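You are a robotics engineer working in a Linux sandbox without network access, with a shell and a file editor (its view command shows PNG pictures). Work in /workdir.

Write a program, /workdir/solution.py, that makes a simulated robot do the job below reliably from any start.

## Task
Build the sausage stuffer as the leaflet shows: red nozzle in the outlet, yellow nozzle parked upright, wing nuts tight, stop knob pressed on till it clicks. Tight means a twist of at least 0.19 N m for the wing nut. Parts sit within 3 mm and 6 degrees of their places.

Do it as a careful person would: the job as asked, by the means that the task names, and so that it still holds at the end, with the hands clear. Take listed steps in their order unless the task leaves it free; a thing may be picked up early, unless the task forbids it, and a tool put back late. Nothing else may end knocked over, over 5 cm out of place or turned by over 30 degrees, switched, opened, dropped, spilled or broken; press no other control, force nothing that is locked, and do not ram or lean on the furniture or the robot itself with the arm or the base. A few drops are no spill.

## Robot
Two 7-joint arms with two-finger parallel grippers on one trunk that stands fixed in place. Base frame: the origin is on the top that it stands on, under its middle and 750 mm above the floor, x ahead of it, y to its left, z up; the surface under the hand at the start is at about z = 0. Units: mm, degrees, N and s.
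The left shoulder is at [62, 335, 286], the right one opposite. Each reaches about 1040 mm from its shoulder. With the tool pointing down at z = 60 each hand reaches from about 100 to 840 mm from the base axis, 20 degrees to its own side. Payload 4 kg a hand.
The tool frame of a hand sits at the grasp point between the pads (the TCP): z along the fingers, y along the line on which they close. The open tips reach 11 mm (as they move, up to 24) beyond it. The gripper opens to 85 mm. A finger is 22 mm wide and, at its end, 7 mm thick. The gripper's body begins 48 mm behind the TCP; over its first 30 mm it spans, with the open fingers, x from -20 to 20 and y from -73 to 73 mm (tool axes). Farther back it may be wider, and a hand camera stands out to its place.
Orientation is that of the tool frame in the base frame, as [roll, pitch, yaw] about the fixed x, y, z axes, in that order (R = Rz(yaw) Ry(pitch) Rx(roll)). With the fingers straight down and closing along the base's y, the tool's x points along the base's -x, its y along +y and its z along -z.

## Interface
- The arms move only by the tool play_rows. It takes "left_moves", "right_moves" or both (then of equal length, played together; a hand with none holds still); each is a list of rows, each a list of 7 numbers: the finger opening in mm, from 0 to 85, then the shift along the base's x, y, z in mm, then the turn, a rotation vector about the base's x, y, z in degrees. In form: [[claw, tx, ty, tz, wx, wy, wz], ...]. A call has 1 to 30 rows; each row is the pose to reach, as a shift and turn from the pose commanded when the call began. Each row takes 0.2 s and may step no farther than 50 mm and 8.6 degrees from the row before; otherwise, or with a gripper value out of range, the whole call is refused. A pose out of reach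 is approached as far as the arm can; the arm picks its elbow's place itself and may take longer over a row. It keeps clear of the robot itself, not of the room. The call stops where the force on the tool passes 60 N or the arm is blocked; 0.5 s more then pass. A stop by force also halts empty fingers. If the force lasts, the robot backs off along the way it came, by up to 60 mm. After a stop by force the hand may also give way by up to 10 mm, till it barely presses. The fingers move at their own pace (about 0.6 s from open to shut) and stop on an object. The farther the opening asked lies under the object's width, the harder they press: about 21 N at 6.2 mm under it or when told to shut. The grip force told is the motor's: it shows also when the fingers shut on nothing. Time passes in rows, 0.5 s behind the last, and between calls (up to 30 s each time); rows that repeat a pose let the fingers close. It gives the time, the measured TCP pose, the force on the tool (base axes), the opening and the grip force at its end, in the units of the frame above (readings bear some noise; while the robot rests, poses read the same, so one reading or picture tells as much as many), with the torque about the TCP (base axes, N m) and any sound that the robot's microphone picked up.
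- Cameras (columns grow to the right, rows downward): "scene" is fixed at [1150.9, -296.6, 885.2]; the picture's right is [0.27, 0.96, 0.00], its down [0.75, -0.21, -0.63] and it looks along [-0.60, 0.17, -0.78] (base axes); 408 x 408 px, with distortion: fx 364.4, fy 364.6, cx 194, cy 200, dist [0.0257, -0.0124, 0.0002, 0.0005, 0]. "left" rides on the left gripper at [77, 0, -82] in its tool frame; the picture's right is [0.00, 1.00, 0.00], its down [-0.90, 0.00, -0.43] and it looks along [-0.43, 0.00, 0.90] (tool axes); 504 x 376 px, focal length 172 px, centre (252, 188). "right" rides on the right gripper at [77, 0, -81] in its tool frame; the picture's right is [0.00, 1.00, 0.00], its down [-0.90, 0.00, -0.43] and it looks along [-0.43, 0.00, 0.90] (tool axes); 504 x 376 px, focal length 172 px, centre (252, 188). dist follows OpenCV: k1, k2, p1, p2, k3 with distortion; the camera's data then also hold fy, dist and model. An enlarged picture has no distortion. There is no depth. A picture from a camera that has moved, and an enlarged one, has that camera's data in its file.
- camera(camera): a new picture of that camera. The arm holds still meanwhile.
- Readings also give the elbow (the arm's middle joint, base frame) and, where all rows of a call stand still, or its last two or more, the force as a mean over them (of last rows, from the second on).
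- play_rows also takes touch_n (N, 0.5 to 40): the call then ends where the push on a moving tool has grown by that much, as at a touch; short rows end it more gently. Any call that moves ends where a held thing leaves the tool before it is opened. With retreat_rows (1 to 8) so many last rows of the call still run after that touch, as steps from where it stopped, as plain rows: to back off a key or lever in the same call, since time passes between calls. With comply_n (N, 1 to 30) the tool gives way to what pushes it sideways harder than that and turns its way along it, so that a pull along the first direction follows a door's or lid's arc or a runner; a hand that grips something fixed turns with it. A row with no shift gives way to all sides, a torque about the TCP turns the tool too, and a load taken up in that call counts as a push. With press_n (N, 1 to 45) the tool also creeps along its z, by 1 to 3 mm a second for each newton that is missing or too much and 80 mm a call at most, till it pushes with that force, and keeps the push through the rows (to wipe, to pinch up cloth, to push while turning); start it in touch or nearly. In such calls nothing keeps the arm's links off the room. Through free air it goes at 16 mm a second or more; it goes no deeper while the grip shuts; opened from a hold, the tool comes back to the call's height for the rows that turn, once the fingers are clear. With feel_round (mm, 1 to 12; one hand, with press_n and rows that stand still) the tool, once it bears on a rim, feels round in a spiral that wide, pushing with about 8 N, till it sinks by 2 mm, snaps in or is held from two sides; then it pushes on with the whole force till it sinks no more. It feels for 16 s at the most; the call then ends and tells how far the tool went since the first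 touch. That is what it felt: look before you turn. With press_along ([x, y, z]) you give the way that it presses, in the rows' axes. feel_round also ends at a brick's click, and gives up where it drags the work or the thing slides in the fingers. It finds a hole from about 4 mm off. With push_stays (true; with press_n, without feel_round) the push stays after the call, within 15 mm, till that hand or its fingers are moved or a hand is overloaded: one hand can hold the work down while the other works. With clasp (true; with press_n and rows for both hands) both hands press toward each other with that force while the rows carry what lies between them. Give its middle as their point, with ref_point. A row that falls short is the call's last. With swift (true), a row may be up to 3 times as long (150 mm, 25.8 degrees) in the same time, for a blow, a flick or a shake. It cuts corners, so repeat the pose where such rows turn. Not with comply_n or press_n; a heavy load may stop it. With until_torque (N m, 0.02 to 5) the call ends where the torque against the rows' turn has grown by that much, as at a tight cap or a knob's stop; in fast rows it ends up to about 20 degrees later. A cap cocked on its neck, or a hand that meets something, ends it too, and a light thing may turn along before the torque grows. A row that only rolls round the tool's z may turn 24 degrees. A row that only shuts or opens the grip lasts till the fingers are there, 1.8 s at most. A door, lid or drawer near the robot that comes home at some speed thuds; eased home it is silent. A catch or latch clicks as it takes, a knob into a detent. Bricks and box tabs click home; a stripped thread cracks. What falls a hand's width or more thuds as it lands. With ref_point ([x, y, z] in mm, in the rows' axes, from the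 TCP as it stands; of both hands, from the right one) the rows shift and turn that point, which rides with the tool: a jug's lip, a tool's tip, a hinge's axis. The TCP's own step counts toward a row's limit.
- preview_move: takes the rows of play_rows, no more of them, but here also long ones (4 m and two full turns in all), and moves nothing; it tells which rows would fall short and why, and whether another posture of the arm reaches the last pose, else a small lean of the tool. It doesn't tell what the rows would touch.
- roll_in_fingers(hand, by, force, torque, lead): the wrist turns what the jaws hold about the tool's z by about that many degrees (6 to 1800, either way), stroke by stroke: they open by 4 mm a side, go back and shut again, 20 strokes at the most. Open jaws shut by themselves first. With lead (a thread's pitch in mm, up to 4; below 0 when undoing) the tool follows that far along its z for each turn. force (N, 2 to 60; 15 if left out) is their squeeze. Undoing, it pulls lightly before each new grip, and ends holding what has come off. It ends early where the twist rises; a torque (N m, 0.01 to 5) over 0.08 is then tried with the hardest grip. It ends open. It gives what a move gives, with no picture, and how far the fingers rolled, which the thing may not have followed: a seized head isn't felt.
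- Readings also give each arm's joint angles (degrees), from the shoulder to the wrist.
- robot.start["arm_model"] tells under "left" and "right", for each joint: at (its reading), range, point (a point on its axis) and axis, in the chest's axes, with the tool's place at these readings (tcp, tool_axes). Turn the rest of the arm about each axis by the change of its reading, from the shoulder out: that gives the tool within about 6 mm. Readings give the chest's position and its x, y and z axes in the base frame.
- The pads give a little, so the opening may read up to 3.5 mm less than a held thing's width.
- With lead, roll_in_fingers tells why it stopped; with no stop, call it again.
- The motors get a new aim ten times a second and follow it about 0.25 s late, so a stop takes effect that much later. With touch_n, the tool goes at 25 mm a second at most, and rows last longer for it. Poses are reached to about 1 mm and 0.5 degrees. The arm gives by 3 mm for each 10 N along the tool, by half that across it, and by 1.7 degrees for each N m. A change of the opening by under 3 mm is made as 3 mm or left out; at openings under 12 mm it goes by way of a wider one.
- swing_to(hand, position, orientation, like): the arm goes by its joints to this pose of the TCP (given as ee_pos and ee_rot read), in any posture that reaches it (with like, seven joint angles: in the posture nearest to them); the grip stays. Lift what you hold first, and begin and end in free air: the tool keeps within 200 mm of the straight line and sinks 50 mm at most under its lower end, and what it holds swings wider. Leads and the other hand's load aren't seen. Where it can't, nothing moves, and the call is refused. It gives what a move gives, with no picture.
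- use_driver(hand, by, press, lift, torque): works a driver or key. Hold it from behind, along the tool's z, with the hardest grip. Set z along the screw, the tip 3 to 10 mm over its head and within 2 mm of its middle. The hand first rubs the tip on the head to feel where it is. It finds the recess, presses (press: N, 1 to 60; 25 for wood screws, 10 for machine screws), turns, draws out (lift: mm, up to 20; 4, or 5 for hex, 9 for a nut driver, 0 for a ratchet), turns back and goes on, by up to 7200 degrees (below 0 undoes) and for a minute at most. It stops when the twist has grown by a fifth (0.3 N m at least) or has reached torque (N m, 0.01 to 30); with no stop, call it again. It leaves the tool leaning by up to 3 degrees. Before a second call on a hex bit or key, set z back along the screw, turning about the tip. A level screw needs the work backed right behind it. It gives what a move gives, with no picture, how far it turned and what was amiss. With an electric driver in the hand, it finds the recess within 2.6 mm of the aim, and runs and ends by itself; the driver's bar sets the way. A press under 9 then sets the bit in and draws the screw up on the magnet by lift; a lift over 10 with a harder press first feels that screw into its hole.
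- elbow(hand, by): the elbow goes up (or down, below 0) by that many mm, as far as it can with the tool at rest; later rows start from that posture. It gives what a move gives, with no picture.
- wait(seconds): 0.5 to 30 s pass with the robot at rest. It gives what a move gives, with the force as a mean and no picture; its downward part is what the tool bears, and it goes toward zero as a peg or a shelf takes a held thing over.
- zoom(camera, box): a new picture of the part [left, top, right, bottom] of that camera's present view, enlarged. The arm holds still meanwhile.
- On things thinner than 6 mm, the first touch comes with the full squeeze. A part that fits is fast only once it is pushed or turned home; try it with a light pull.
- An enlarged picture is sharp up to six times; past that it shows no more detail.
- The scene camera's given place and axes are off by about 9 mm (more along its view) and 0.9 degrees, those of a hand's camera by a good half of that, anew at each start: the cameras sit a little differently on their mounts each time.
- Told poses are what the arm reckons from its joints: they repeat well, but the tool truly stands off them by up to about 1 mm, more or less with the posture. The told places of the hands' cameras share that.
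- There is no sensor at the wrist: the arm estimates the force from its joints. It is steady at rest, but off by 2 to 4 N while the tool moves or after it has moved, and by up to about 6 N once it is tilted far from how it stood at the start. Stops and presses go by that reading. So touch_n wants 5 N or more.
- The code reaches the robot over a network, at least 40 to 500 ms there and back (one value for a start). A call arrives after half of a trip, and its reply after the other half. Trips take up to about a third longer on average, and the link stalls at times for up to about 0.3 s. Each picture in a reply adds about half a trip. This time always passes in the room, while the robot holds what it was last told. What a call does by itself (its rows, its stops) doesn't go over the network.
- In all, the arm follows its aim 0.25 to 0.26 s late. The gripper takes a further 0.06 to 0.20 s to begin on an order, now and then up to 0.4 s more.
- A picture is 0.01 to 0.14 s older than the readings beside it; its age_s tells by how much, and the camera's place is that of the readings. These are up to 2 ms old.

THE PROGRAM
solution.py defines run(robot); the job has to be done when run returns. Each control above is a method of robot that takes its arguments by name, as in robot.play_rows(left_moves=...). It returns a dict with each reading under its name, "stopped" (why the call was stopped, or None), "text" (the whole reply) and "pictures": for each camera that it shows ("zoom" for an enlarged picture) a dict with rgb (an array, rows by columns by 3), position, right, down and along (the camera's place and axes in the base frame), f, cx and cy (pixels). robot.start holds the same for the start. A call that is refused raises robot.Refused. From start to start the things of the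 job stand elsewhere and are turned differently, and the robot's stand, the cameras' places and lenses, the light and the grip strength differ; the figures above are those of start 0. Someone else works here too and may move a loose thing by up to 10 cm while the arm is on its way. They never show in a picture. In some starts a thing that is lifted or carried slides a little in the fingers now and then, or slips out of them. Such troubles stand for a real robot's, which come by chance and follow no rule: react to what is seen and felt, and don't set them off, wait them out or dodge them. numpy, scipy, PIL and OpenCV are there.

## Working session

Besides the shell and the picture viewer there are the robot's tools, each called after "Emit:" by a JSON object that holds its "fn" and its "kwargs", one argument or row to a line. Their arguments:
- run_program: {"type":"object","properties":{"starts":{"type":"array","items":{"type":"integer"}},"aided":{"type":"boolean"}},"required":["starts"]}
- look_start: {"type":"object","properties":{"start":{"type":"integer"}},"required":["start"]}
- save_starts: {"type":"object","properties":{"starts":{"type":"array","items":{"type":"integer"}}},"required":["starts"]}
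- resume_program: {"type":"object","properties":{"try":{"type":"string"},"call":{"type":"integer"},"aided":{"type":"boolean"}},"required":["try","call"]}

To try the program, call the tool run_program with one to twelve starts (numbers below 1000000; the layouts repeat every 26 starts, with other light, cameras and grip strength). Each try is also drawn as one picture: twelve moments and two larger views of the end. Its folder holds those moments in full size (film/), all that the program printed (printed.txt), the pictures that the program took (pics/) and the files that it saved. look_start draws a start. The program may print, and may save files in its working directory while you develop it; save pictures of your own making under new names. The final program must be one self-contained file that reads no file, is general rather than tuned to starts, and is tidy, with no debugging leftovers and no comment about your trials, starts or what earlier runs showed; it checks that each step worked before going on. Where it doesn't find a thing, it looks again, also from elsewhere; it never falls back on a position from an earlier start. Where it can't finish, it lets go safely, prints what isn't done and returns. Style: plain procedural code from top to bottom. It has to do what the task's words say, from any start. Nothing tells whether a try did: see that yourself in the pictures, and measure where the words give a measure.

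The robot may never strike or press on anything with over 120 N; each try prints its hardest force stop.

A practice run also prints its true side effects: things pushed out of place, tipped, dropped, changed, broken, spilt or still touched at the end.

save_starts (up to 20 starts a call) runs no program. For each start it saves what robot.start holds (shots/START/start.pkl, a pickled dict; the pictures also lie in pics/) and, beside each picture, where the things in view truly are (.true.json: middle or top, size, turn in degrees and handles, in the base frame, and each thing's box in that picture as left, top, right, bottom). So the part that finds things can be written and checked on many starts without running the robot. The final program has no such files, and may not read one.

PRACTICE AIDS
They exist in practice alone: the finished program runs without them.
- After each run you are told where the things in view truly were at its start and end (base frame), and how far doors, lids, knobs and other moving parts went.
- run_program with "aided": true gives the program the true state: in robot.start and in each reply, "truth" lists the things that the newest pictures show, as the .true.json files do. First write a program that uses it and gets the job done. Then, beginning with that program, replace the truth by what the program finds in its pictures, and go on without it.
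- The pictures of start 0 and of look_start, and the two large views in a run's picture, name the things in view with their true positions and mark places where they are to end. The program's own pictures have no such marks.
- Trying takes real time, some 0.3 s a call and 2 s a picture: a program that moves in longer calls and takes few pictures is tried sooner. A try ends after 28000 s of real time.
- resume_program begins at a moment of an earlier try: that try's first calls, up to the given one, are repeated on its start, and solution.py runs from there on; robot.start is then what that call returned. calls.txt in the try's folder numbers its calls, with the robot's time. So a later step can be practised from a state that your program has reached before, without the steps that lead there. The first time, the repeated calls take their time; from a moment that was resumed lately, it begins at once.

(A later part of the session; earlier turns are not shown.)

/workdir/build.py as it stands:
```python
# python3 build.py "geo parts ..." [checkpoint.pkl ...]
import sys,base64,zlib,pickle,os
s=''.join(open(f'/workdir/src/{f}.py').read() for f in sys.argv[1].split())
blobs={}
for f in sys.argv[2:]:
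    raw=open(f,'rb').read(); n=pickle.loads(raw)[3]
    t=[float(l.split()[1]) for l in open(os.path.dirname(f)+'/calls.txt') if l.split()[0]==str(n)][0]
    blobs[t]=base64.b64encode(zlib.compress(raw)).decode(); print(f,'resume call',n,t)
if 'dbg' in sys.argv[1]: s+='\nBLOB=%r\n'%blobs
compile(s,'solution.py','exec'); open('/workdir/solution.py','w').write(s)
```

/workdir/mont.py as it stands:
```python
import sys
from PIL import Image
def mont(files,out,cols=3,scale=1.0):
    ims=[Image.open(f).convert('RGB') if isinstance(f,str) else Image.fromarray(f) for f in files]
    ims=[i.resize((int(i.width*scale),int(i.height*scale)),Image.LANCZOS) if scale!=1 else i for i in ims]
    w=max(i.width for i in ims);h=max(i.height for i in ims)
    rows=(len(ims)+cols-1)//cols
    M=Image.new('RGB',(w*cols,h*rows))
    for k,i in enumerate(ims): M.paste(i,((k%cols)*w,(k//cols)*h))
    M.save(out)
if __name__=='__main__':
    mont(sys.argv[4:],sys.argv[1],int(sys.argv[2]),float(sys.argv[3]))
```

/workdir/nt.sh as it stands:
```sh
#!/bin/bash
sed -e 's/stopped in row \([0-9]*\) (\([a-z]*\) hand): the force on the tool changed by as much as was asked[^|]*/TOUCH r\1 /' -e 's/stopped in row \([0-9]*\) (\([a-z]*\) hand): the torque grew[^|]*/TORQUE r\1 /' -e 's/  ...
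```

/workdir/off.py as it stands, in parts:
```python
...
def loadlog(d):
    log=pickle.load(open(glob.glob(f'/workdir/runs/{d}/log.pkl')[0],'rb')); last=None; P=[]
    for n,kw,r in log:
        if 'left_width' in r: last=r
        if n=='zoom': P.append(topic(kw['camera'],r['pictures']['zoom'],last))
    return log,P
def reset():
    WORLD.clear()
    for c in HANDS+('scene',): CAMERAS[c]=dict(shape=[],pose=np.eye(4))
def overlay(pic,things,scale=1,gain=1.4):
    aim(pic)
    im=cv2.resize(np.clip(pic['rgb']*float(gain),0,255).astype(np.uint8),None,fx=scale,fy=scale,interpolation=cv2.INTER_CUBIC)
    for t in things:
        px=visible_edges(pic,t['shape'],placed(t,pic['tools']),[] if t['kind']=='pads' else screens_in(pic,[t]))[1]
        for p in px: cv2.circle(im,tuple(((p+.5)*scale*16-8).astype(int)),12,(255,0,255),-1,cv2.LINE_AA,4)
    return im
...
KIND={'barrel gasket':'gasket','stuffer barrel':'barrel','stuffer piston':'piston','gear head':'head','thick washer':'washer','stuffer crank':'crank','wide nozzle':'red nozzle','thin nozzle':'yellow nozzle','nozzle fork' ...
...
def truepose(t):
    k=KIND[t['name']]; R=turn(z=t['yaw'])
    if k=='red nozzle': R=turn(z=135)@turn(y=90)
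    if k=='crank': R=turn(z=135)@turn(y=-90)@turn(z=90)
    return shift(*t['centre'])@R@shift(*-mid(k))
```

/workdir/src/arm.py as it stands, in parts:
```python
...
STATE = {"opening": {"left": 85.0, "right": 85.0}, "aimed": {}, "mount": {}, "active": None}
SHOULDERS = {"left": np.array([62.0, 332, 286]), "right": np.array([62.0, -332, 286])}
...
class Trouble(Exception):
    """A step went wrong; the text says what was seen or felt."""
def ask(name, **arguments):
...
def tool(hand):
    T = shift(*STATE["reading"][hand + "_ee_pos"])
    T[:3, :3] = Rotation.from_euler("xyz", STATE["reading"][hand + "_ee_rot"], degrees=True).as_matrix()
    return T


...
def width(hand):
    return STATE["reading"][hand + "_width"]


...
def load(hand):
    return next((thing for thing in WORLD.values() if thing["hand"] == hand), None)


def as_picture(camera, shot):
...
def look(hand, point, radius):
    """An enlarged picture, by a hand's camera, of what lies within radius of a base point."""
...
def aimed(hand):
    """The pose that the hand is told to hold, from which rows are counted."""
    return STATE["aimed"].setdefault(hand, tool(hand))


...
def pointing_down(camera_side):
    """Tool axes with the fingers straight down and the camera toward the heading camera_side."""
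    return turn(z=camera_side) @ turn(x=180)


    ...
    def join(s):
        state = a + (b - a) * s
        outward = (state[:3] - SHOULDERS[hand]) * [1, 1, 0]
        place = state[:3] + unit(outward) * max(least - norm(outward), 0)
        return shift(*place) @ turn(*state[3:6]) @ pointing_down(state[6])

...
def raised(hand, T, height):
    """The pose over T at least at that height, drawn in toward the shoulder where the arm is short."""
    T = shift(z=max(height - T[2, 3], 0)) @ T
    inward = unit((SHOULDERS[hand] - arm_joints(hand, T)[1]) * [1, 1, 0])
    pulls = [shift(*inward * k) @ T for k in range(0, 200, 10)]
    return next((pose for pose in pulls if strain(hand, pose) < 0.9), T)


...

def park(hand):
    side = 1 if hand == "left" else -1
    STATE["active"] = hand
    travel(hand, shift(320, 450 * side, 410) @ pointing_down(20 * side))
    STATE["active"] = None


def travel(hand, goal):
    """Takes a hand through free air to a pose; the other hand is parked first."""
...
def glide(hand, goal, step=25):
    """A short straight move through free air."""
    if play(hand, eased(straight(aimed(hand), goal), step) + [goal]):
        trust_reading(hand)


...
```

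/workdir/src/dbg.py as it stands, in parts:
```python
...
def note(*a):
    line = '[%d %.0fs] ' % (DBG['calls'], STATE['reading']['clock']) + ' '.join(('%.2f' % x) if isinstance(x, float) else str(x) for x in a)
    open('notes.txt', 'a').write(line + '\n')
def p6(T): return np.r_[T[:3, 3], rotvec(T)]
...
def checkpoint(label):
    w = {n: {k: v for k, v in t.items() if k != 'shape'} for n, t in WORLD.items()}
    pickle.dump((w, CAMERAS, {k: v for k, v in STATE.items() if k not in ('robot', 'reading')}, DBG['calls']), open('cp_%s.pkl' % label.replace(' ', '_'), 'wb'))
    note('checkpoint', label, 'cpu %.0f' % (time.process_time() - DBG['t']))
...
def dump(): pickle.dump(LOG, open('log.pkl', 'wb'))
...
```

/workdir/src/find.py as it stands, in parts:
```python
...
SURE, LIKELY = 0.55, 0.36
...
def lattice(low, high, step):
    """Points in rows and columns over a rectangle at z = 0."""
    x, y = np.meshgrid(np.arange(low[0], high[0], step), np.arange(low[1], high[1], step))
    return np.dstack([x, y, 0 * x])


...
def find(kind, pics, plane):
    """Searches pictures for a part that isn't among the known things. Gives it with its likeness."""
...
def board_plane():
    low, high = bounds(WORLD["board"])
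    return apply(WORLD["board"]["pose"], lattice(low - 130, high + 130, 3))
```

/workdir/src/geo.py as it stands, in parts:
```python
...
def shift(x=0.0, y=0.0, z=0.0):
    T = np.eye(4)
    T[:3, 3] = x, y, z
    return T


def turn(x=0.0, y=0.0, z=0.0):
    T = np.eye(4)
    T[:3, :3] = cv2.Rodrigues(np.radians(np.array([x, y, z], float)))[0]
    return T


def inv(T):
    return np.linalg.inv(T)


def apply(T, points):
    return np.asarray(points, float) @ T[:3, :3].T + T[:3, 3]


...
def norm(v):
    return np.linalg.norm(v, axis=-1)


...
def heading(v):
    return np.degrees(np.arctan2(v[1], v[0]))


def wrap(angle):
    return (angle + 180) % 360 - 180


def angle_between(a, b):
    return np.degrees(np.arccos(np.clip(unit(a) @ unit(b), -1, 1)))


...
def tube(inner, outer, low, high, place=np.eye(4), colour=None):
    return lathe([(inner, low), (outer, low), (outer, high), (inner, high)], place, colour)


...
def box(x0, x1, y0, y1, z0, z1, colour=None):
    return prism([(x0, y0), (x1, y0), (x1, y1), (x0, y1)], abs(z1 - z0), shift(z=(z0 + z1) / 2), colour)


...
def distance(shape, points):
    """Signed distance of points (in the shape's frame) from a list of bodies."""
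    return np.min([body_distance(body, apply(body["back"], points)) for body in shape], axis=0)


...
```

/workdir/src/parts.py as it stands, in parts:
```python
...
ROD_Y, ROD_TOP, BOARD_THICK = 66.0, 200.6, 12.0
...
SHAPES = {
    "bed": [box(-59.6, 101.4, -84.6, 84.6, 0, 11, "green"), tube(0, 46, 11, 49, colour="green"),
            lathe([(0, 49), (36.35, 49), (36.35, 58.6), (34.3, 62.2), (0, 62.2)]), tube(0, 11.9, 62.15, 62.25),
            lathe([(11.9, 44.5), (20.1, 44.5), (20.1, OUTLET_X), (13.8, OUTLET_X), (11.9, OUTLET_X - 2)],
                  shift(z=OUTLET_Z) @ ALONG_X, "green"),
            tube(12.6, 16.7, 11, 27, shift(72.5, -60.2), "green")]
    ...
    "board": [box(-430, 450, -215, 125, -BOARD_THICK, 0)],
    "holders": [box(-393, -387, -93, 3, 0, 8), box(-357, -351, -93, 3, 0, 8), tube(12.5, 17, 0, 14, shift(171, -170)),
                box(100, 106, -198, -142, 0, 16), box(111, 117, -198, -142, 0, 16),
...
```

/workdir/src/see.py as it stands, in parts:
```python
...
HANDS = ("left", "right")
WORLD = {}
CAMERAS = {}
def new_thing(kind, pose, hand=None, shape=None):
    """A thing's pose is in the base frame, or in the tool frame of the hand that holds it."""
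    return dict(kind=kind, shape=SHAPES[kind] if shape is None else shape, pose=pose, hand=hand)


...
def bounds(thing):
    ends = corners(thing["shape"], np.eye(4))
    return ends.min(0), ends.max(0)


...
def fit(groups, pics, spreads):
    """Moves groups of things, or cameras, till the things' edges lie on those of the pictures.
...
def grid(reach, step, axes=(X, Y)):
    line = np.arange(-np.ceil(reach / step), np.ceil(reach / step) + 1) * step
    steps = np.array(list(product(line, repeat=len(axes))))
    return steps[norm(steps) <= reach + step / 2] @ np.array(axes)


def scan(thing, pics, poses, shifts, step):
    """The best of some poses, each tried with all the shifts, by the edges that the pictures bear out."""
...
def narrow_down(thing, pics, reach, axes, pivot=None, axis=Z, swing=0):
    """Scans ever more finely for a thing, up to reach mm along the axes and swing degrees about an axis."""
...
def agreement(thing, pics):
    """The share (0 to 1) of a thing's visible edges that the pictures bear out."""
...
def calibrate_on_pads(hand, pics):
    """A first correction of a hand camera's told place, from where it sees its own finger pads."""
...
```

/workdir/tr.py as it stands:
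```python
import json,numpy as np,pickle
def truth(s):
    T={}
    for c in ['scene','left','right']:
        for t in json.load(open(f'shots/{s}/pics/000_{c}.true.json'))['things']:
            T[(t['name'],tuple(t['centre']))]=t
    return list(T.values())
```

```bash
cd /workdir && python3 - <<'E'
s=open('src/parts.py').read()
s=s.replace("box(-393, -387, -93, 3, 0, 8), box(-357, -351, -93, 3, 0, 8), tube(12.5, 17, 0, 14, shift(171, -170))","box(-392, -385, -95, 12, 0, 8), box(-356, -349, -95, 12, 0, 8), tube(13, 19, 0, 14, shift(184, -161))")
open('src/parts.py','w').write(s)
s=open('src/arm.py').read()
s=s.replace('''def park(hand):
    side = 1 if hand == "left" else -1
    STATE["active"] = hand
    travel(hand, shift(320, 450 * side, 410) @ pointing_down(20 * side))
''','''def parked(hand):
    side = 1 if hand == "left" else -1
    return shift(320, 450 * side, 410) @ pointing_down(20 * side)


def unwind(hand):
    """Lifts a hand and swings the arm into its plain posture, elbow up, at its parking place."""
    glide(hand, raised(hand, aimed(hand), 400), 40)
    T = parked(hand)
    ask("swing_to", hand=hand, position=T[:3, 3].tolist(), like=[0, 10, 0, 90, 0, 80, 0],
        orientation=Rotation.from_matrix(T[:3, :3]).as_euler("xyz", degrees=True).tolist())
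    STATE["aimed"][hand] = tool(hand)


def park(hand):
    STATE["active"] = hand
    travel(hand, parked(hand))
''')
open('src/arm.py','w').write(s)
E
cat > src/scene.py <<'E'


# ---------------------------------------------------------------- getting to know the scene

def wake(robot):
    STATE["robot"], STATE["reading"] = robot, robot.start
    for hand in HANDS:
        CAMERAS[hand] = dict(shape=[], pose=np.eye(4))
        pic = as_picture(hand, robot.start["pictures"][hand])
        STATE["mount"][hand] = inv(tool(hand)) @ pic["told"], pic["f"], pic["centre"], np.array(pic["rgb"].shape[1::-1])
    for hand in HANDS:
        unwind(hand)


def over(hand, point, height, side):
    """A tool pose whose camera, on the side given as a heading, looks down on a point from about that height."""
    T = shift(*point) @ pointing_down(side) @ shift(0.1 * height - 77, 0, 82 - height)
    return raised(hand, T, 0)


def view_pads(hand):
    pics = [look(hand, apply(tool(hand), [0, side * (width(hand) / 2 + 4), -6]), 30) for side in (-1, 1)]
    return pics, calibrate_on_pads(hand, pics)


def find_bed(hand):
    plane = lattice((120, -650), (950, 650), 6) + BOARD_THICK * Z
    for point in ((450, 0, 0), (450, 280, 0), (400, -180, 0), (620, 100, 0)):
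        travel(hand, over(hand, point, 500, -20))
        bed, match = find("bed", [look(hand, point, 320)], plane)
        if match > LIKELY:
            WORLD["bed"] = bed
            return
    raise Trouble("the stuffer's bed was not found")


def calibrate(hand, pad_pics, pads):
    """Sets a hand's camera right by its own pads and by the bed seen from two sides."""
    bed, pics = WORLD["bed"], []
    centre = apply(bed["pose"], [15, 0, 60])
    for side in (-35, 35):
        travel(hand, shift(*bed["pose"][:3, 3] + 335 * Z) @ pointing_down(heading(centre - SHOULDERS[hand]) + side))
        pics.append(look(hand, centre, 120))
    narrow_down(bed, pics, 16, (X, Y), None, Z, 8)
    fit([([bed], [5, 5, 2, 0.1, 0.1, 2]), ([CAMERAS[hand]], [1, 1, 1, 0.5, 0.5, 0.5]), ([pads], [0.05] * 6)],
        pad_pics + pics, (3, 2, 1, 0.5, 0.25, 0.15))
    note(hand, 'cam', p6(CAMERAS[hand]['pose']), 'bed', p6(bed['pose']), agreement(bed, pics), agreement(pads, pad_pics))  # dev
    if agreement(bed, pics) < LIKELY:
        raise Trouble(f"the {hand} camera does not show the bed where it was found")


def survey(hand, stops, twist=0):
    """Pictures from above of the board and its surroundings, taken at stops along its length."""
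    frame, pics = WORLD.get("board", WORLD["bed"])["pose"], []
    side = min((wrap(heading(way * frame[:3, 1])) for way in (-1, 1)), key=abs)
    for along in stops:
        travel(hand, over(hand, apply(frame, [along, -45, 0]), 470, side + twist))
        pics += [look(hand, apply(frame, [along, across, 0]), 155) for across in (-150, 60)]
    return pics
E
cat > src/ex3.py <<'E'


def run(robot):
    try:
        wake(robot); note([STATE['reading'][h+'_joint angles'] for h in HANDS])
        travel('left', over('left', (450,0,0), 500, -20))
        pads=view_pads('left'); find_bed('left'); note('bed',p6(WORLD['bed']['pose']))
        calibrate('left',*pads)
        look('left',WORLD['bed']['pose'][:3,3],900)
        survey('left',(360,180)); look('left',WORLD['bed']['pose'][:3,3],900)
        travel('right', over('right', WORLD['bed']['pose'][:3,3], 470, 20))
        calibrate('right',*view_pads('right'))
        for u in (0,-180,-360):
            survey('right',(u,)); look('right',WORLD['bed']['pose'][:3,3],900)
        travel('right', over('right', apply(WORLD['bed']['pose'],[-220,120,0]), 520, 45)); look('right',WORLD['bed']['pose'][:3,3],900)
        checkpoint('cal')
    except Exception: note(traceback.format_exc())
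    dump(); print(open('notes.txt').read()[-1:])
E
python3 build.py "geo parts see find arm grip scene dbg ex3"
```

```text
(no output)
```

Emit:
{"fn": "run_program", "kwargs": {
  "starts": [26,28,31,38,39,45,51]
}}

```text
start 26: the program ran to its end; ended at 71 s after 43 calls; force stops 0; side effects: none; picture: runs/018_start26/film.png
truly, at the start (base frame, mm): barrel gasket middle [754.0, -366.0, 23.0], turned 135.0 degrees; stuffer barrel middle [608.0, -308.0, 72.0], turned 51.0 degrees; stuffer piston middle [827.0, -258.0, 104.0], turned -54.0 degrees; gear head middle [201.0, 127.0, 38.0], turned -64.0 degrees; thick washer middle [668.0, -103.0, 22.0], turned 135.0 degrees; thick washer middle [629.0, -64.0, 22.0], turned 135.0 degrees; stuffer crank middle [732.0, -208.0, 25.0], turned 135.0 degrees; wide nozzle middle [338.0, 207.0, 34.0], turned 169.0 degrees; thin nozzle middle [383.0, 124.0, 70.0], turned 131.0 degrees; nozzle fork middle [503.0, 62.0, 47.0], turned 135.0 degrees; wing nut middle [524.0, 40.0, 23.0], turned 111.0 degrees; wing nut middle [560.0, 105.0, 11.0], turned 77.0 degrees; stop knob middle [530.0, -28.0, 26.0], turned -12.0 degrees; stuffer bed middle [445.0, -120.0, 113.0], turned 135.0 degrees; stuffer board middle [484.0, -95.0, 16.0], turned 135.0 degrees; sausage stuffer leaflet middle [430.0, -488.0, 133.0], turned 133.0 degrees
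truly, at the end (base frame, mm): barrel gasket middle [754.0, -366.0, 23.0], turned 135.0 degrees; stuffer barrel middle [608.0, -308.0, 72.0], turned 51.0 degrees; stuffer piston middle [827.0, -258.0, 104.0], turned -54.0 degrees; gear head middle [201.0, 127.0, 38.0], turned -64.0 degrees; thick washer middle [668.0, -103.0, 22.0], turned 135.0 degrees; thick washer middle [629.0, -64.0, 22.0], turned 135.0 degrees; stuffer crank middle [732.0, -208.0, 25.0], turned 135.0 degrees; wide nozzle middle [338.0, 207.0, 34.0], turned 169.0 degrees; thin nozzle middle [383.0, 124.0, 70.0], turned 131.0 degrees; nozzle fork middle [503.0, 62.0, 47.0], turned 135.0 degrees; wing nut middle [524.0, 40.0, 23.0], turned 111.0 degrees; wing nut middle [560.0, 105.0, 11.0], turned 77.0 degrees; stop knob middle [530.0, -28.0, 26.0], turned -12.0 degrees; sausage stuffer leaflet middle [430.0, -488.0, 133.0], turned 133.0 degrees

start 28: the program ran to its end; ended at 69 s after 43 calls; force stops 0; side effects: none; picture: runs/018_start28/film.png
truly, at the start (base frame, mm): barrel gasket middle [754.0, -295.0, 23.0], turned 135.0 degrees; stuffer barrel middle [543.0, -170.0, 72.0], turned 42.0 degrees; stuffer piston middle [634.0, -245.0, 104.0], turned -41.0 degrees; gear head middle [194.0, 130.0, 38.0], turned -99.0 degrees; thick washer middle [668.0, -32.0, 22.0], turned 135.0 degrees; thick washer middle [629.0, 7.0, 22.0], turned 135.0 degrees; stuffer crank middle [732.0, -137.0, 25.0], turned 135.0 degrees; wide nozzle middle [338.0, 278.0, 34.0], turned 169.0 degrees; thin nozzle middle [392.0, 160.0, 70.0], turned -140.0 degrees; nozzle fork middle [503.0, 133.0, 47.0], turned 135.0 degrees; wing nut middle [584.0, 140.0, 11.0], turned 165.0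 degrees; wing nut middle [340.0, -149.0, 8.0], turned 136.0 degrees; stop knob middle [652.0, 74.0, 13.0], turned 131.0 degrees; stuffer bed middle [445.0, -49.0, 113.0], turned 135.0 degrees; sausage stuffer leaflet middle [467.0, -412.0, 133.0], turned 136.0 degrees; stuffer board middle [484.0, -25.0, 16.0], turned 135.0 degrees
truly, at the end (base frame, mm): barrel gasket middle [754.0, -295.0, 23.0], turned 135.0 degrees; stuffer barrel middle [543.0, -170.0, 72.0], turned 42.0 degrees; stuffer piston middle [634.0, -245.0, 104.0], turned -41.0 degrees; gear head middle [194.0, 130.0, 38.0], turned -99.0 degrees; thick washer middle [668.0, -32.0, 22.0], turned 135.0 degrees; thick washer middle [629.0, 7.0, 22.0], turned 135.0 degrees; stuffer crank middle [732.0, -137.0, 25.0], turned 135.0 degrees; wide nozzle middle [338.0, 278.0, 34.0], turned 169.0 degrees; thin nozzle middle [392.0, 160.0, 70.0], turned -140.0 degrees; nozzle fork middle [503.0, 133.0, 47.0], turned 135.0 degrees; wing nut middle [584.0, 140.0, 11.0], turned 165.0 degrees; wing nut middle [340.0, -149.0, 8.0], turned 136.0 degrees; stop knob middle [652.0, 74.0, 13.0], turned 131.0 degrees; sausage stuffer leaflet middle [467.0, -412.0, 133.0], turned 136.0 degrees

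start 31: the program ran to its end; ended at 77 s after 43 calls; force stops 0; side effects: none; picture: runs/018_start31/film.png
truly, at the start (base frame, mm): barrel gasket middle [755.0, -365.0, 23.0], turned 135.0 degrees; stuffer barrel middle [734.0, -498.0, 68.0], turned -60.0 degrees; stuffer piston middle [832.0, -290.0, 104.0], turned -135.0 degrees; gear head middle [155.0, 71.0, 38.0], turned 120.0 degrees; thick washer middle [668.0, -102.0, 22.0], turned 135.0 degrees; thick washer middle [629.0, -63.0, 22.0], turned 135.0 degrees; stuffer crank middle [732.0, -208.0, 25.0], turned 135.0 degrees; wide nozzle middle [338.0, 207.0, 34.0], turned 169.0 degrees; thin nozzle middle [624.0, -157.0, 70.0], turned -71.0 degrees; nozzle fork middle [503.0, 63.0, 47.0], turned 135.0 degrees; wing nut middle [331.0, 103.0, 23.0], turned 163.0 degrees; wing nut middle [245.0, -57.0, 23.0], turned 170.0 degrees; stop knob middle [474.0, -257.0, 26.0], turned -107.0 degrees; sausage stuffer leaflet middle [461.0, -468.0, 133.0], turned 135.0 degrees; stuffer bed middle [445.0, -119.0, 113.0], turned 135.0 degrees; stuffer board middle [484.0, -95.0, 16.0], turned 135.0 degrees
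truly, at the end (base frame, mm): barrel gasket middle [755.0, -365.0, 23.0], turned 135.0 degrees; stuffer barrel middle [734.0, -498.0, 68.0], turned -60.0 degrees; stuffer piston middle [832.0, -290.0, 104.0], turned -135.0 degrees; gear head middle [155.0, 71.0, 38.0], turned 120.0 degrees; thick washer middle [668.0, -102.0, 22.0], turned 135.0 degrees; thick washer middle [629.0, -63.0, 22.0], turned 135.0 degrees; stuffer crank middle [732.0, -208.0, 25.0], turned 135.0 degrees; wide nozzle middle [338.0, 207.0, 34.0], turned 169.0 degrees; thin nozzle middle [624.0, -157.0, 70.0], turned -71.0 degrees; nozzle fork middle [503.0, 63.0, 47.0], turned 135.0 degrees; wing nut middle [331.0, 103.0, 23.0], turned 163.0 degrees; wing nut middle [245.0, -57.0, 23.0], turned 170.0 degrees; stop knob middle [474.0, -257.0, 26.0], turned -107.0 degrees; sausage stuffer leaflet middle [461.0, -468.0, 133.0], turned 135.0 degrees

start 38: the program ran to its end; ended at 75 s after 43 calls; force stops 0; side effects: none; picture: runs/018_start38/film.png
truly, at the start (base frame, mm): barrel gasket middle [754.0, -224.0, 23.0], turned 135.0 degrees; stuffer barrel middle [645.0, -160.0, 72.0], turned -138.0 degrees; stuffer piston middle [661.0, -301.0, 104.0], turned 135.0 degrees; gear head middle [254.0, 183.0, 38.0], turned 103.0 degrees; thick washer middle [668.0, 39.0, 22.0], turned 135.0 degrees; thick washer middle [629.0, 78.0, 22.0], turned 135.0 degrees; stuffer crank middle [732.0, -67.0, 25.0], turned 135.0 degrees; wide nozzle middle [338.0, 348.0, 34.0], turned 169.0 degrees; thin nozzle middle [137.0, 300.0, 70.0], turned -127.0 degrees; nozzle fork middle [503.0, 204.0, 47.0], turned 135.0 degrees; wing nut middle [458.0, 327.0, 15.0], turned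 -37.0 degrees; wing nut middle [528.0, -70.0, 23.0], turned -93.0 degrees; stop knob middle [564.0, -116.0, 26.0], turned 179.0 degrees; sausage stuffer leaflet middle [470.0, -322.0, 133.0], turned 135.0 degrees; stuffer bed middle [445.0, 22.0, 113.0], turned 135.0 degrees; stuffer board middle [484.0, 46.0, 16.0], turned 135.0 degrees
truly, at the end (base frame, mm): barrel gasket middle [754.0, -224.0, 23.0], turned 135.0 degrees; stuffer barrel middle [645.0, -160.0, 72.0], turned -138.0 degrees; stuffer piston middle [661.0, -301.0, 104.0], turned 135.0 degrees; gear head middle [254.0, 183.0, 38.0], turned 103.0 degrees; thick washer middle [668.0, 39.0, 22.0], turned 135.0 degrees; thick washer middle [629.0, 78.0, 22.0], turned 135.0 degrees; stuffer crank middle [732.0, -67.0, 25.0], turned 135.0 degrees; wide nozzle middle [338.0, 348.0, 34.0], turned 169.0 degrees; thin nozzle middle [137.0, 300.0, 70.0], turned -127.0 degrees; nozzle fork middle [503.0, 204.0, 47.0], turned 135.0 degrees; wing nut middle [458.0, 327.0, 15.0], turned -37.0 degrees; wing nut middle [528.0, -70.0, 23.0], turned -93.0 degrees; stop knob middle [564.0, -116.0, 26.0], turned 179.0 degrees; sausage stuffer leaflet middle [470.0, -322.0, 133.0], turned 135.0 degrees

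start 39: the program ran to its end; ended at 24 s after 9 calls; force stops 0; side effects: none; picture: runs/018_start39/film.png
truly, at the start (base frame, mm): barrel gasket middle [755.0, -436.0, 23.0], turned 135.0 degrees; stuffer barrel middle [646.0, -366.0, 72.0], turned 9.0 degrees; stuffer piston middle [661.0, -512.0, 104.0], turned 135.0 degrees; gear head middle [266.0, -13.0, 38.0], turned 0.0 degrees; thick washer middle [668.0, -173.0, 22.0], turned 135.0 degrees; thick washer middle [629.0, -134.0, 22.0], turned 135.0 degrees; stuffer crank middle [732.0, -279.0, 25.0], turned 135.0 degrees; wide nozzle middle [338.0, 136.0, 34.0], turned 169.0 degrees; thin nozzle middle [520.0, -44.0, 70.0], turned 52.0 degrees; nozzle fork middle [503.0, -8.0, 47.0], turned 135.0 degrees; wing nut middle [474.0, 113.0, 11.0], turned 52.0 degrees; wing nut middle [237.0, -177.0, 12.0], turned -89.0 degrees; stop knob middle [543.0, -273.0, 26.0], turned 148.0 degrees; sausage stuffer leaflet middle [417.0, -532.0, 133.0], turned 134.0 degrees; stuffer bed middle [445.0, -190.0, 113.0], turned 135.0 degrees; stuffer board middle [484.0, -166.0, 16.0], turned 135.0 degrees
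truly, at the end (base frame, mm): barrel gasket middle [755.0, -436.0, 23.0], turned 135.0 degrees; stuffer barrel middle [646.0, -366.0, 72.0], turned 9.0 degrees; stuffer piston middle [661.0, -512.0, 104.0], turned 135.0 degrees; gear head middle [266.0, -13.0, 38.0], turned 0.0 degrees; thick washer middle [668.0, -173.0, 22.0], turned 135.0 degrees; thick washer middle [629.0, -134.0, 22.0], turned 135.0 degrees; stuffer crank middle [732.0, -279.0, 25.0], turned 135.0 degrees; wide nozzle middle [338.0, 136.0, 34.0], turned 169.0 degrees; thin nozzle middle [520.0, -44.0, 70.0], turned 52.0 degrees; nozzle fork middle [503.0, -8.0, 47.0], turned 135.0 degrees; wing nut middle [474.0, 113.0, 11.0], turned 52.0 degrees; wing nut middle [237.0, -177.0, 12.0], turned -89.0 degrees; stop knob middle [543.0, -273.0, 26.0], turned 148.0 degrees; sausage stuffer leaflet middle [417.0, -532.0, 133.0], turned 134.0 degrees; stuffer bed middle [445.0, -190.0, 113.0], turned 135.0 degrees

start 45: the program ran to its end; ended at 37 s after 14 calls; force stops 0; side effects: none; picture: runs/018_start45/film.png
truly, at the start (base frame, mm): barrel gasket middle [719.0, -259.0, 23.0], turned 135.0 degrees; stuffer barrel middle [798.0, -166.0, 72.0], turned -136.0 degrees; stuffer piston middle [626.0, -336.0, 104.0], turned 135.0 degrees; gear head middle [172.0, 186.0, 38.0], turned -47.0 degrees; thick washer middle [633.0, 4.0, 22.0], turned 135.0 degrees; thick washer middle [594.0, 43.0, 22.0], turned 135.0 degrees; stuffer crank middle [696.0, -102.0, 25.0], turned 135.0 degrees; wide nozzle middle [302.0, 313.0, 34.0], turned 169.0 degrees; thin nozzle middle [315.0, 200.0, 70.0], turned 45.0 degrees; nozzle fork middle [468.0, 169.0, 47.0], turned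 135.0 degrees; wing nut middle [407.0, 340.0, 11.0], turned -121.0 degrees; wing nut middle [431.0, 289.0, 11.0], turned 90.0 degrees; stop knob middle [652.0, -193.0, 26.0], turned -101.0 degrees; sausage stuffer leaflet middle [402.0, -357.0, 133.0], turned 137.0 degrees; stuffer bed middle [409.0, -13.0, 113.0], turned 135.0 degrees; stuffer board middle [449.0, 11.0, 16.0], turned 135.0 degrees
truly, at the end (base frame, mm): barrel gasket middle [719.0, -259.0, 23.0], turned 135.0 degrees; stuffer barrel middle [798.0, -166.0, 72.0], turned -136.0 degrees; stuffer piston middle [626.0, -336.0, 104.0], turned 135.0 degrees; gear head middle [172.0, 186.0, 38.0], turned -47.0 degrees; thick washer middle [633.0, 4.0, 22.0], turned 135.0 degrees; thick washer middle [594.0, 43.0, 22.0], turned 135.0 degrees; stuffer crank middle [696.0, -102.0, 25.0], turned 135.0 degrees; wide nozzle middle [302.0, 313.0, 34.0], turned 169.0 degrees; thin nozzle middle [315.0, 200.0, 70.0], turned 45.0 degrees; nozzle fork middle [468.0, 169.0, 47.0], turned 135.0 degrees; wing nut middle [407.0, 340.0, 11.0], turned -121.0 degrees; wing nut middle [431.0, 289.0, 11.0], turned 90.0 degrees; stop knob middle [652.0, -193.0, 26.0], turned -101.0 degrees; stuffer bed middle [409.0, -13.0, 113.0], turned 135.0 degrees; stuffer board middle [449.0, 11.0, 16.0], turned 135.0 degrees; sausage stuffer leaflet middle [402.0, -357.0, 133.0], turned 137.0 degrees

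start 51: the program ran to its end; ended at 66 s after 43 calls; force stops 0; side effects: none; picture: runs/018_start51/film.png
truly, at the start (base frame, mm): barrel gasket middle [754.0, -295.0, 23.0], turned 135.0 degrees; stuffer barrel middle [576.0, -209.0, 72.0], turned 154.0 degrees; stuffer piston middle [661.0, -371.0, 104.0], turned 135.0 degrees; gear head middle [142.0, 143.0, 38.0], turned 49.0 degrees; thick washer middle [668.0, -32.0, 22.0], turned 135.0 degrees; thick washer middle [629.0, 7.0, 22.0], turned 135.0 degrees; stuffer crank middle [732.0, -137.0, 25.0], turned 135.0 degrees; wide nozzle middle [338.0, 278.0, 34.0], turned 168.0 degrees; thin nozzle middle [314.0, 212.0, 70.0], turned 65.0 degrees; nozzle fork middle [503.0, 133.0, 47.0], turned 135.0 degrees; wing nut middle [464.0, -190.0, 23.0], turned 1.0 degrees; wing nut middle [359.0, -132.0, 23.0], turned 22.0 degrees; stop knob middle [350.0, 18.0, 26.0], turned -8.0 degrees; sausage stuffer leaflet middle [430.0, -419.0, 133.0], turned 134.0 degrees; stuffer bed middle [445.0, -49.0, 113.0], turned 135.0 degrees; stuffer board middle [484.0, -25.0, 16.0], turned 135.0 degrees
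truly, at the end (base frame, mm): barrel gasket middle [754.0, -295.0, 23.0], turned 135.0 degrees; stuffer barrel middle [576.0, -209.0, 72.0], turned 154.0 degrees; stuffer piston middle [661.0, -371.0, 104.0], turned 135.0 degrees; gear head middle [142.0, 143.0, 38.0], turned 49.0 degrees; thick washer middle [668.0, -32.0, 22.0], turned 135.0 degrees; thick washer middle [629.0, 7.0, 22.0], turned 135.0 degrees; stuffer crank middle [732.0, -137.0, 25.0], turned 135.0 degrees; wide nozzle middle [338.0, 278.0, 34.0], turned 168.0 degrees; thin nozzle middle [314.0, 212.0, 70.0], turned 65.0 degrees; nozzle fork middle [503.0, 133.0, 47.0], turned 135.0 degrees; wing nut middle [464.0, -190.0, 23.0], turned 1.0 degrees; wing nut middle [359.0, -132.0, 23.0], turned 22.0 degrees; stop knob middle [350.0, 18.0, 26.0], turned -8.0 degrees; sausage stuffer leaflet middle [430.0, -419.0, 133.0], turned 134.0 degrees
```

```bash
cd /workdir && for d in runs/018*; do echo $d; ./nt.sh $d/notes.txt | grep -v "^ *File\|^ *~\|^ *\^" | cut -c1-260; done
```

```text
runs/018_start26
[4 19s] [[-6.2, -4.5, 16.8, 91.8, 1.5, 92.5, 3.2], [-18.6, -4.0, 5.7, 91.4, 0.6, 92.5, 4.2]]
[9 25s] bed [ 459.65 -134.67 12.15 -0.01 -0.03 135.08]
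[13 33s] left cam [-5.15 2.7 2.06 -0.33 -0.18 -0.07] bed [ 459.84 -134.68 13.42 -0.08 0. 135.05] 0.71 0.69
[29 57s] right cam [ 4.03 -0.02 -11.19 0.71 0.11 0.08] bed [ 460.24 -134.41 12.55 -0.09 0. 135.05] 0.74 0.69
[43 70s] checkpoint cal cpu 6
runs/018_start28
[4 19s] [[-12.3, -4.3, 11.4, 91.7, 0.8, 92.4, 4.0], [-19.7, -3.8, 5.1, 91.4, 0.3, 92.5, 4.8]]
[9 25s] bed [460.89 -63.85 11.93 -0.28 -0.24 135.19]
[13 33s] left cam [-2.67 -1.53 3.53 -0.22 0.05 -0.14] bed [459.56 -63.97 13.12 -0.16 -0.14 135.2 ] 0.72 0.72
[29 56s] right cam [-6.6 -1.22 -4.76 0.06 0.19 -0.02] bed [459.59 -63.21 12.3 -0.06 -0.06 135.22] 0.76 0.70
[43 69s] checkpoint cal cpu 6
runs/018_start31
[4 19s] [[-7.1, -4.3, 16.3, 91.7, 1.2, 92.5, 3.4], [-17.0, -4.0, 7.5, 91.4, 0.4, 92.5, 4.6]]
[9 26s] bed [ 460.68 -133.53 12.13 -0.15 -0.11 135.24]
[13 36s] left cam [ 0.09 -1.54 4.09 0.31 0.18 -0.82] bed [ 459.65 -134.18 13.43 -0.04 -0.01 135.32] 0.72 0.77
[29 61s] right cam [-3.46 4.15 -5.82 0.06 -0.01 0.17] bed [ 459.02 -133.55 12.97 0.06 0. 135.18] 0.73 0.73
[43 77s] checkpoint cal cpu 7
runs/018_start38
[4 20s] [[-13.7, -4.2, 10.0, 91.6, 0.9, 92.5, 4.0], [-14.4, -4.0, 9.7, 91.4, 0.7, 92.6, 4.1]]
[9 27s] bed [461.86 7.78 12.05 -0.32 -0.37 135.03]
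[13 35s] left cam [-0.11 1.52 -5.98 0.11 0.26 -0.27] bed [461.43 6.79 12.74 -0.22 -0.22 135.14] 0.73 0.73
[29 59s] right cam [-0.99 4.8 12.87 -0.38 0.47 0.07] bed [459.94 7.37 12.33 -0.17 -0.07 135.21] 0.76 0.67
[43 74s] checkpoint cal cpu 6
runs/018_start39
[4 19s] [[-5.8, -4.5, 17.3, 91.7, 1.4, 92.5, 3.3], [-11.9, -4.1, 12.2, 91.5, 0.6, 92.7, 4.0]]
[9 24s] bed [ 460.62 -206.25 11.94 -0.27 0.07 134.97]
[9 24s] Traceback (most recent call last):
 calibrate('left',*pads)
 travel(hand, shift(*bed["pose"][:3, 3] + 335 * Z) @ pointing_down(heading(centre - SHOULDERS[hand]) + side))
 legs = [eased(way, 34 if load(hand) else 44) for way in route(hand, goal)]
 raise Trouble(f"the {hand} hand has no clear way")
<run_path>.Trouble: the left hand has no clear way

runs/018_start45
[4 20s] [[-14.6, -4.1, 9.2, 91.5, 0.9, 92.6, 3.8], [-15.0, -4.0, 9.0, 91.4, 0.7, 92.7, 4.2]]
[9 26s] bed [424.89 -27.76 12.1 -0.08 -0.18 134.99]
[13 35s] left cam [ -2.41 -0.56 -18.34 -0.07 0.53 0.01] bed [424.2 -28.23 12.71 -0.04 -0.13 135.04] 0.73 0.69
[14 35s] Traceback (most recent call last):
 survey('left',(360,180)); look('left',WORLD['bed']['pose'][:3,3],900)
 travel(hand, over(hand, apply(frame, [along, -45, 0]), 470, side + twist))
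 legs = [eased(way, 34 if load(hand) else 44) for way in route(hand, goal)]
 raise Trouble(f"the {hand} hand has no clear way")
<run_path>.Trouble: the left hand has no clear way

runs/018_start51
[4 19s] [[-13.7, -4.2, 10.2, 91.6, 0.7, 92.4, 4.0], [-19.3, -4.0, 5.0, 91.5, 0.6, 92.4, 4.5]]
[9 25s] bed [458.84 -64.22 11.91 -0.09 -0.04 134.86]
[13 33s] left cam [ 0.51 -3.08 13.15 0.31 -0.02 0.44] bed [460.01 -64.83 12.56 -0.15 0.07 134.92] 0.73 0.74
[29 54s] right cam [-5.55 -2.8 0.42 -0.33 0.44 0.17] bed [460.26 -64.68 12.63 -0.15 0.14 135.16] 0.76 0.71
[43 65s] checkpoint cal cpu 7
```

```bash
cd /workdir && python3 - <<'E'
s=open('src/arm.py').read()
s=s.replace('''    """The pose over T at least at that height, drawn in toward the shoulder where the arm is short."""''','''    """The pose over T at least at that height, moved toward or off the shoulder till the arm reaches it."""''')
s=s.replace('''    pulls = [shift(*inward * k) @ T for k in range(0, 200, 10)]
''','''    pulls = (shift(*inward * k * way) @ T for k in range(0, 300, 10) for way in (1, -1))
''')
open('src/arm.py','w').write(s)
s=open('src/scene.py').read()
s=s.replace('''        travel(hand, shift(*bed["pose"][:3, 3] + 335 * Z) @ pointing_down(heading(centre - SHOULDERS[hand]) + side))
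''','''        travel(hand, raised(hand, shift(*bed["pose"][:3, 3]) @ pointing_down(heading(centre - SHOULDERS[hand]) + side), 345))
''')
open('src/scene.py','w').write(s)
E
cat >> src/find.py <<'E'


def find_board(pics):
    """The board that the bed stands on, with its holders."""
    board = new_thing("board", WORLD["bed"]["pose"].copy())
    narrow_down(board, pics, 110, (X, Y), None, Z, 20)
    fit([([board], [5, 5, 0.1, 0.01, 0.01, 1])], pics, (3, 2, 1))
    return board, agreement(board, pics)


def find_leaflet(pics):
    """The leaflet, which stands on the table somewhere round the board."""
    leaflet = new_thing("leaflet", np.eye(4))
    low, high = bounds(WORLD["board"])
    frame = WORLD["board"]["pose"] @ shift(z=-BOARD_THICK)
    places = [place for place in lattice(low - 250, high + 300, 140).reshape(-1, 3)
              if distance(SHAPES["board"], place - Z) > 20 and apply(frame, place)[0] > 100]
    tries = [scan(leaflet, pics, [frame @ shift(*place) @ turn(z=yaw) for yaw in range(0, 180, 9)], grid(105, 15), 15)
             for place in places]
    best = 0.0, leaflet["pose"]
    for _, leaflet["pose"] in sorted(tries, key=lambda found: -found[0])[:4]:
        narrow_down(leaflet, pics, 24, (X, Y), None, Z, 6)
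        best = max(best, (agreement(leaflet, pics), leaflet["pose"]), key=lambda found: found[0])
    leaflet["pose"] = best[1]
    return leaflet, best[0]
E
cat > t6.py <<'E'
import os; os.environ['SRC']='geo parts see find'
from off import *
from tr import truth
ORDER=['head','barrel','piston','crank','red nozzle','yellow nozzle','gasket','fork','knob','washer','washer','nut','nut']
for s in map(int,sys.argv[2:]):
    reset(); log,P=loadlog(f'018_start{s}')
    w,cams,st,_=pickle.load(open(f'runs/018_start{s}/cp_cal.pkl','rb')); CAMERAS.update(cams)
    B=w['bed']['pose']; WORLD['bed']=new_thing('bed',B.copy()); T=truth(s%26)
    wide=[P[i] for i in (10,17,20,23)]
    t0=time.time(); WORLD['board'],q=find_board(wide); out=['board %.2f %s %.0fs'%(q,p6(inv(B)@WORLD['board']['pose']).round(1),time.time()-t0)]
    WORLD['holders']=new_thing('holders',WORLD['board']['pose'])
    L=truepose([t for t in T if 'leaflet' in t['name']][0])
    if 'l' in sys.argv[1]:
        t0=time.time(); WORLD['leaflet'],q=find_leaflet(wide); out.append('leaf %.2f %s %.0fs'%(q,p6(inv(L)@WORLD['leaflet']['pose']).round(1),time.time()-t0))
        mont([overlay(p,list(WORLD.values()),gain=1) for p in wide],f'/tmp/w{s}.png',2)
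    else: WORLD['leaflet']=new_thing('leaflet',L)
    pics=[P[i] for i in (6,7,8,9,15,16,18,19,21,22)]
    for n,k in enumerate(ORDER if 'p' in sys.argv[1] else []):
        t0=time.time(); th,q=find(k,pics,board_plane())
        c=apply(th['pose'],np.mean(bounds(th),axis=0))
        e=min((c-t['centre'] for t in T if KIND[t['name']]==k),key=norm)
        out.append('%s %.2f e%.0f t%.0f %.0fs%s'%(k[:4],q,norm(e),angle_between(th['pose'][:3,2],Z),time.time()-t0,' <<<' if norm(e)>5 or q<LIKELY else ''))
        if q>LIKELY: WORLD[k+str(n)]=th
    print(s,' | '.join(out),flush=True)
    mont([overlay(p,list(WORLD.values()),gain=1) for p in pics],f'/tmp/s{s}.png',4,.75)
E
(python3 t6.py lp 26 28 31 > /tmp/o1 2>&1 &  python3 t6.py lp 38 51 > /tmp/o2 2>&1; wait); cat /tmp/o1 /tmp/o2
```

```text
26 board 0.90 [ 0.1  1.  -0.1  0.   0.  -0.1] 1s | leaf 0.54 [ 2.1  4.3  0.1 -0.   0.1 -0.2] 7s | head 0.60 e0 t0 3s | barr 0.80 e1 t0 1s | pist 0.88 e1 t0 1s | cran 0.78 e1 t89 8s | red  0.77 e0 t90 2s | yell 0.82 e1 t0 2s | gask 0.92 e1 t0 1s | fork 0.41 e180 t18 15s <<< | knob 0.80 e1 t0 1s | wash 0.54 e428 t92 10s <<< | wash 0.85 e1 t0 3s | nut 0.45 e29 t85 13s <<< | nut 0.63 e1 t0 2s
28 board 0.91 [-0.1  1.  -0.1  0.   0.  -0.1] 1s | leaf 0.64 [ 410.9 -562.3   -0.    -0.1    0.    -0.9] 7s | head 0.58 e1 t0 2s | barr 0.71 e1 t0 1s | pist 0.86 e1 t0 1s | cran 0.76 e1 t88 12s | red  0.73 e2 t90 2s | yell 0.81 e1 t0 2s | gask 0.90 e1 t1 1s | fork 0.46 e386 t0 13s <<< | knob 0.58 e73 t0 1s <<< | wash 0.87 e1 t0 2s | wash 0.55 e181 t90 5s <<< | nut 0.57 e1 t87 8s | nut 0.34 e465 t91 11s <<<
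31 board 0.81 [ 0.2  0.6 -0.1  0.   0.  -0. ] 0s | leaf 0.52 [ 0.9  0.9  0.3  0.  -0.   0. ] 7s | head 0.60 e0 t0 2s | barr 0.52 e1 t15 10s | pist 0.86 e2 t1 0s | cran 0.76 e1 t88 7s | red  0.77 e2 t91 1s | yell 0.26 e464 t93 14s <<< | gask 0.92 e2 t0 1s | fork 0.60 e284 t15 11s <<< | knob 0.75 e1 t1 0s | wash 0.65 e482 t90 6s <<< | wash 0.57 e91 t93 9s <<< | nut 0.62 e2 t0 1s | nut 0.69 e1 t0 2s
38 board 0.78 [-0.1  0.6 -0.1  0.   0.  -0.1] 1s | leaf 0.36 [ 5.3  3.7 -0.5 -0.1  0.1 -0.6] 7s | head 0.63 e2 t0 3s | barr 0.78 e1 t0 1s | pist 0.80 e1 t0 1s | cran 0.78 e1 t89 7s | red  0.77 e1 t91 2s | yell 0.79 e2 t0 2s | gask 0.92 e1 t0 1s | fork 0.46 e407 t19 15s <<< | knob 0.78 e1 t0 0s | wash 0.63 e175 t0 1s <<< | wash 0.81 e1 t0 1s | nut 0.63 e1 t0 2s | nut 0.41 e2 t57 16s
51 board 0.86 [ 0.2  0.8 -0.1  0.   0.  -0.1] 0s | leaf 0.66 [ 353.7 -580.    -0.7    0.1    0.2    1.2] 7s | head 0.65 e1 t0 2s | barr 0.68 e2 t0 1s | pist 0.83 e2 t0 1s | cran 0.77 e2 t89 11s | red  0.76 e1 t90 1s | yell 0.95 e1 t0 2s | gask 0.91 e1 t0 1s | fork 0.47 e446 t19 13s <<< | knob 0.73 e1 t0 1s | wash 0.85 e1 t0 3s | wash 0.63 e533 t93 9s <<< | nut 0.60 e2 t0 1s | nut 0.61 e2 t0 1s
```

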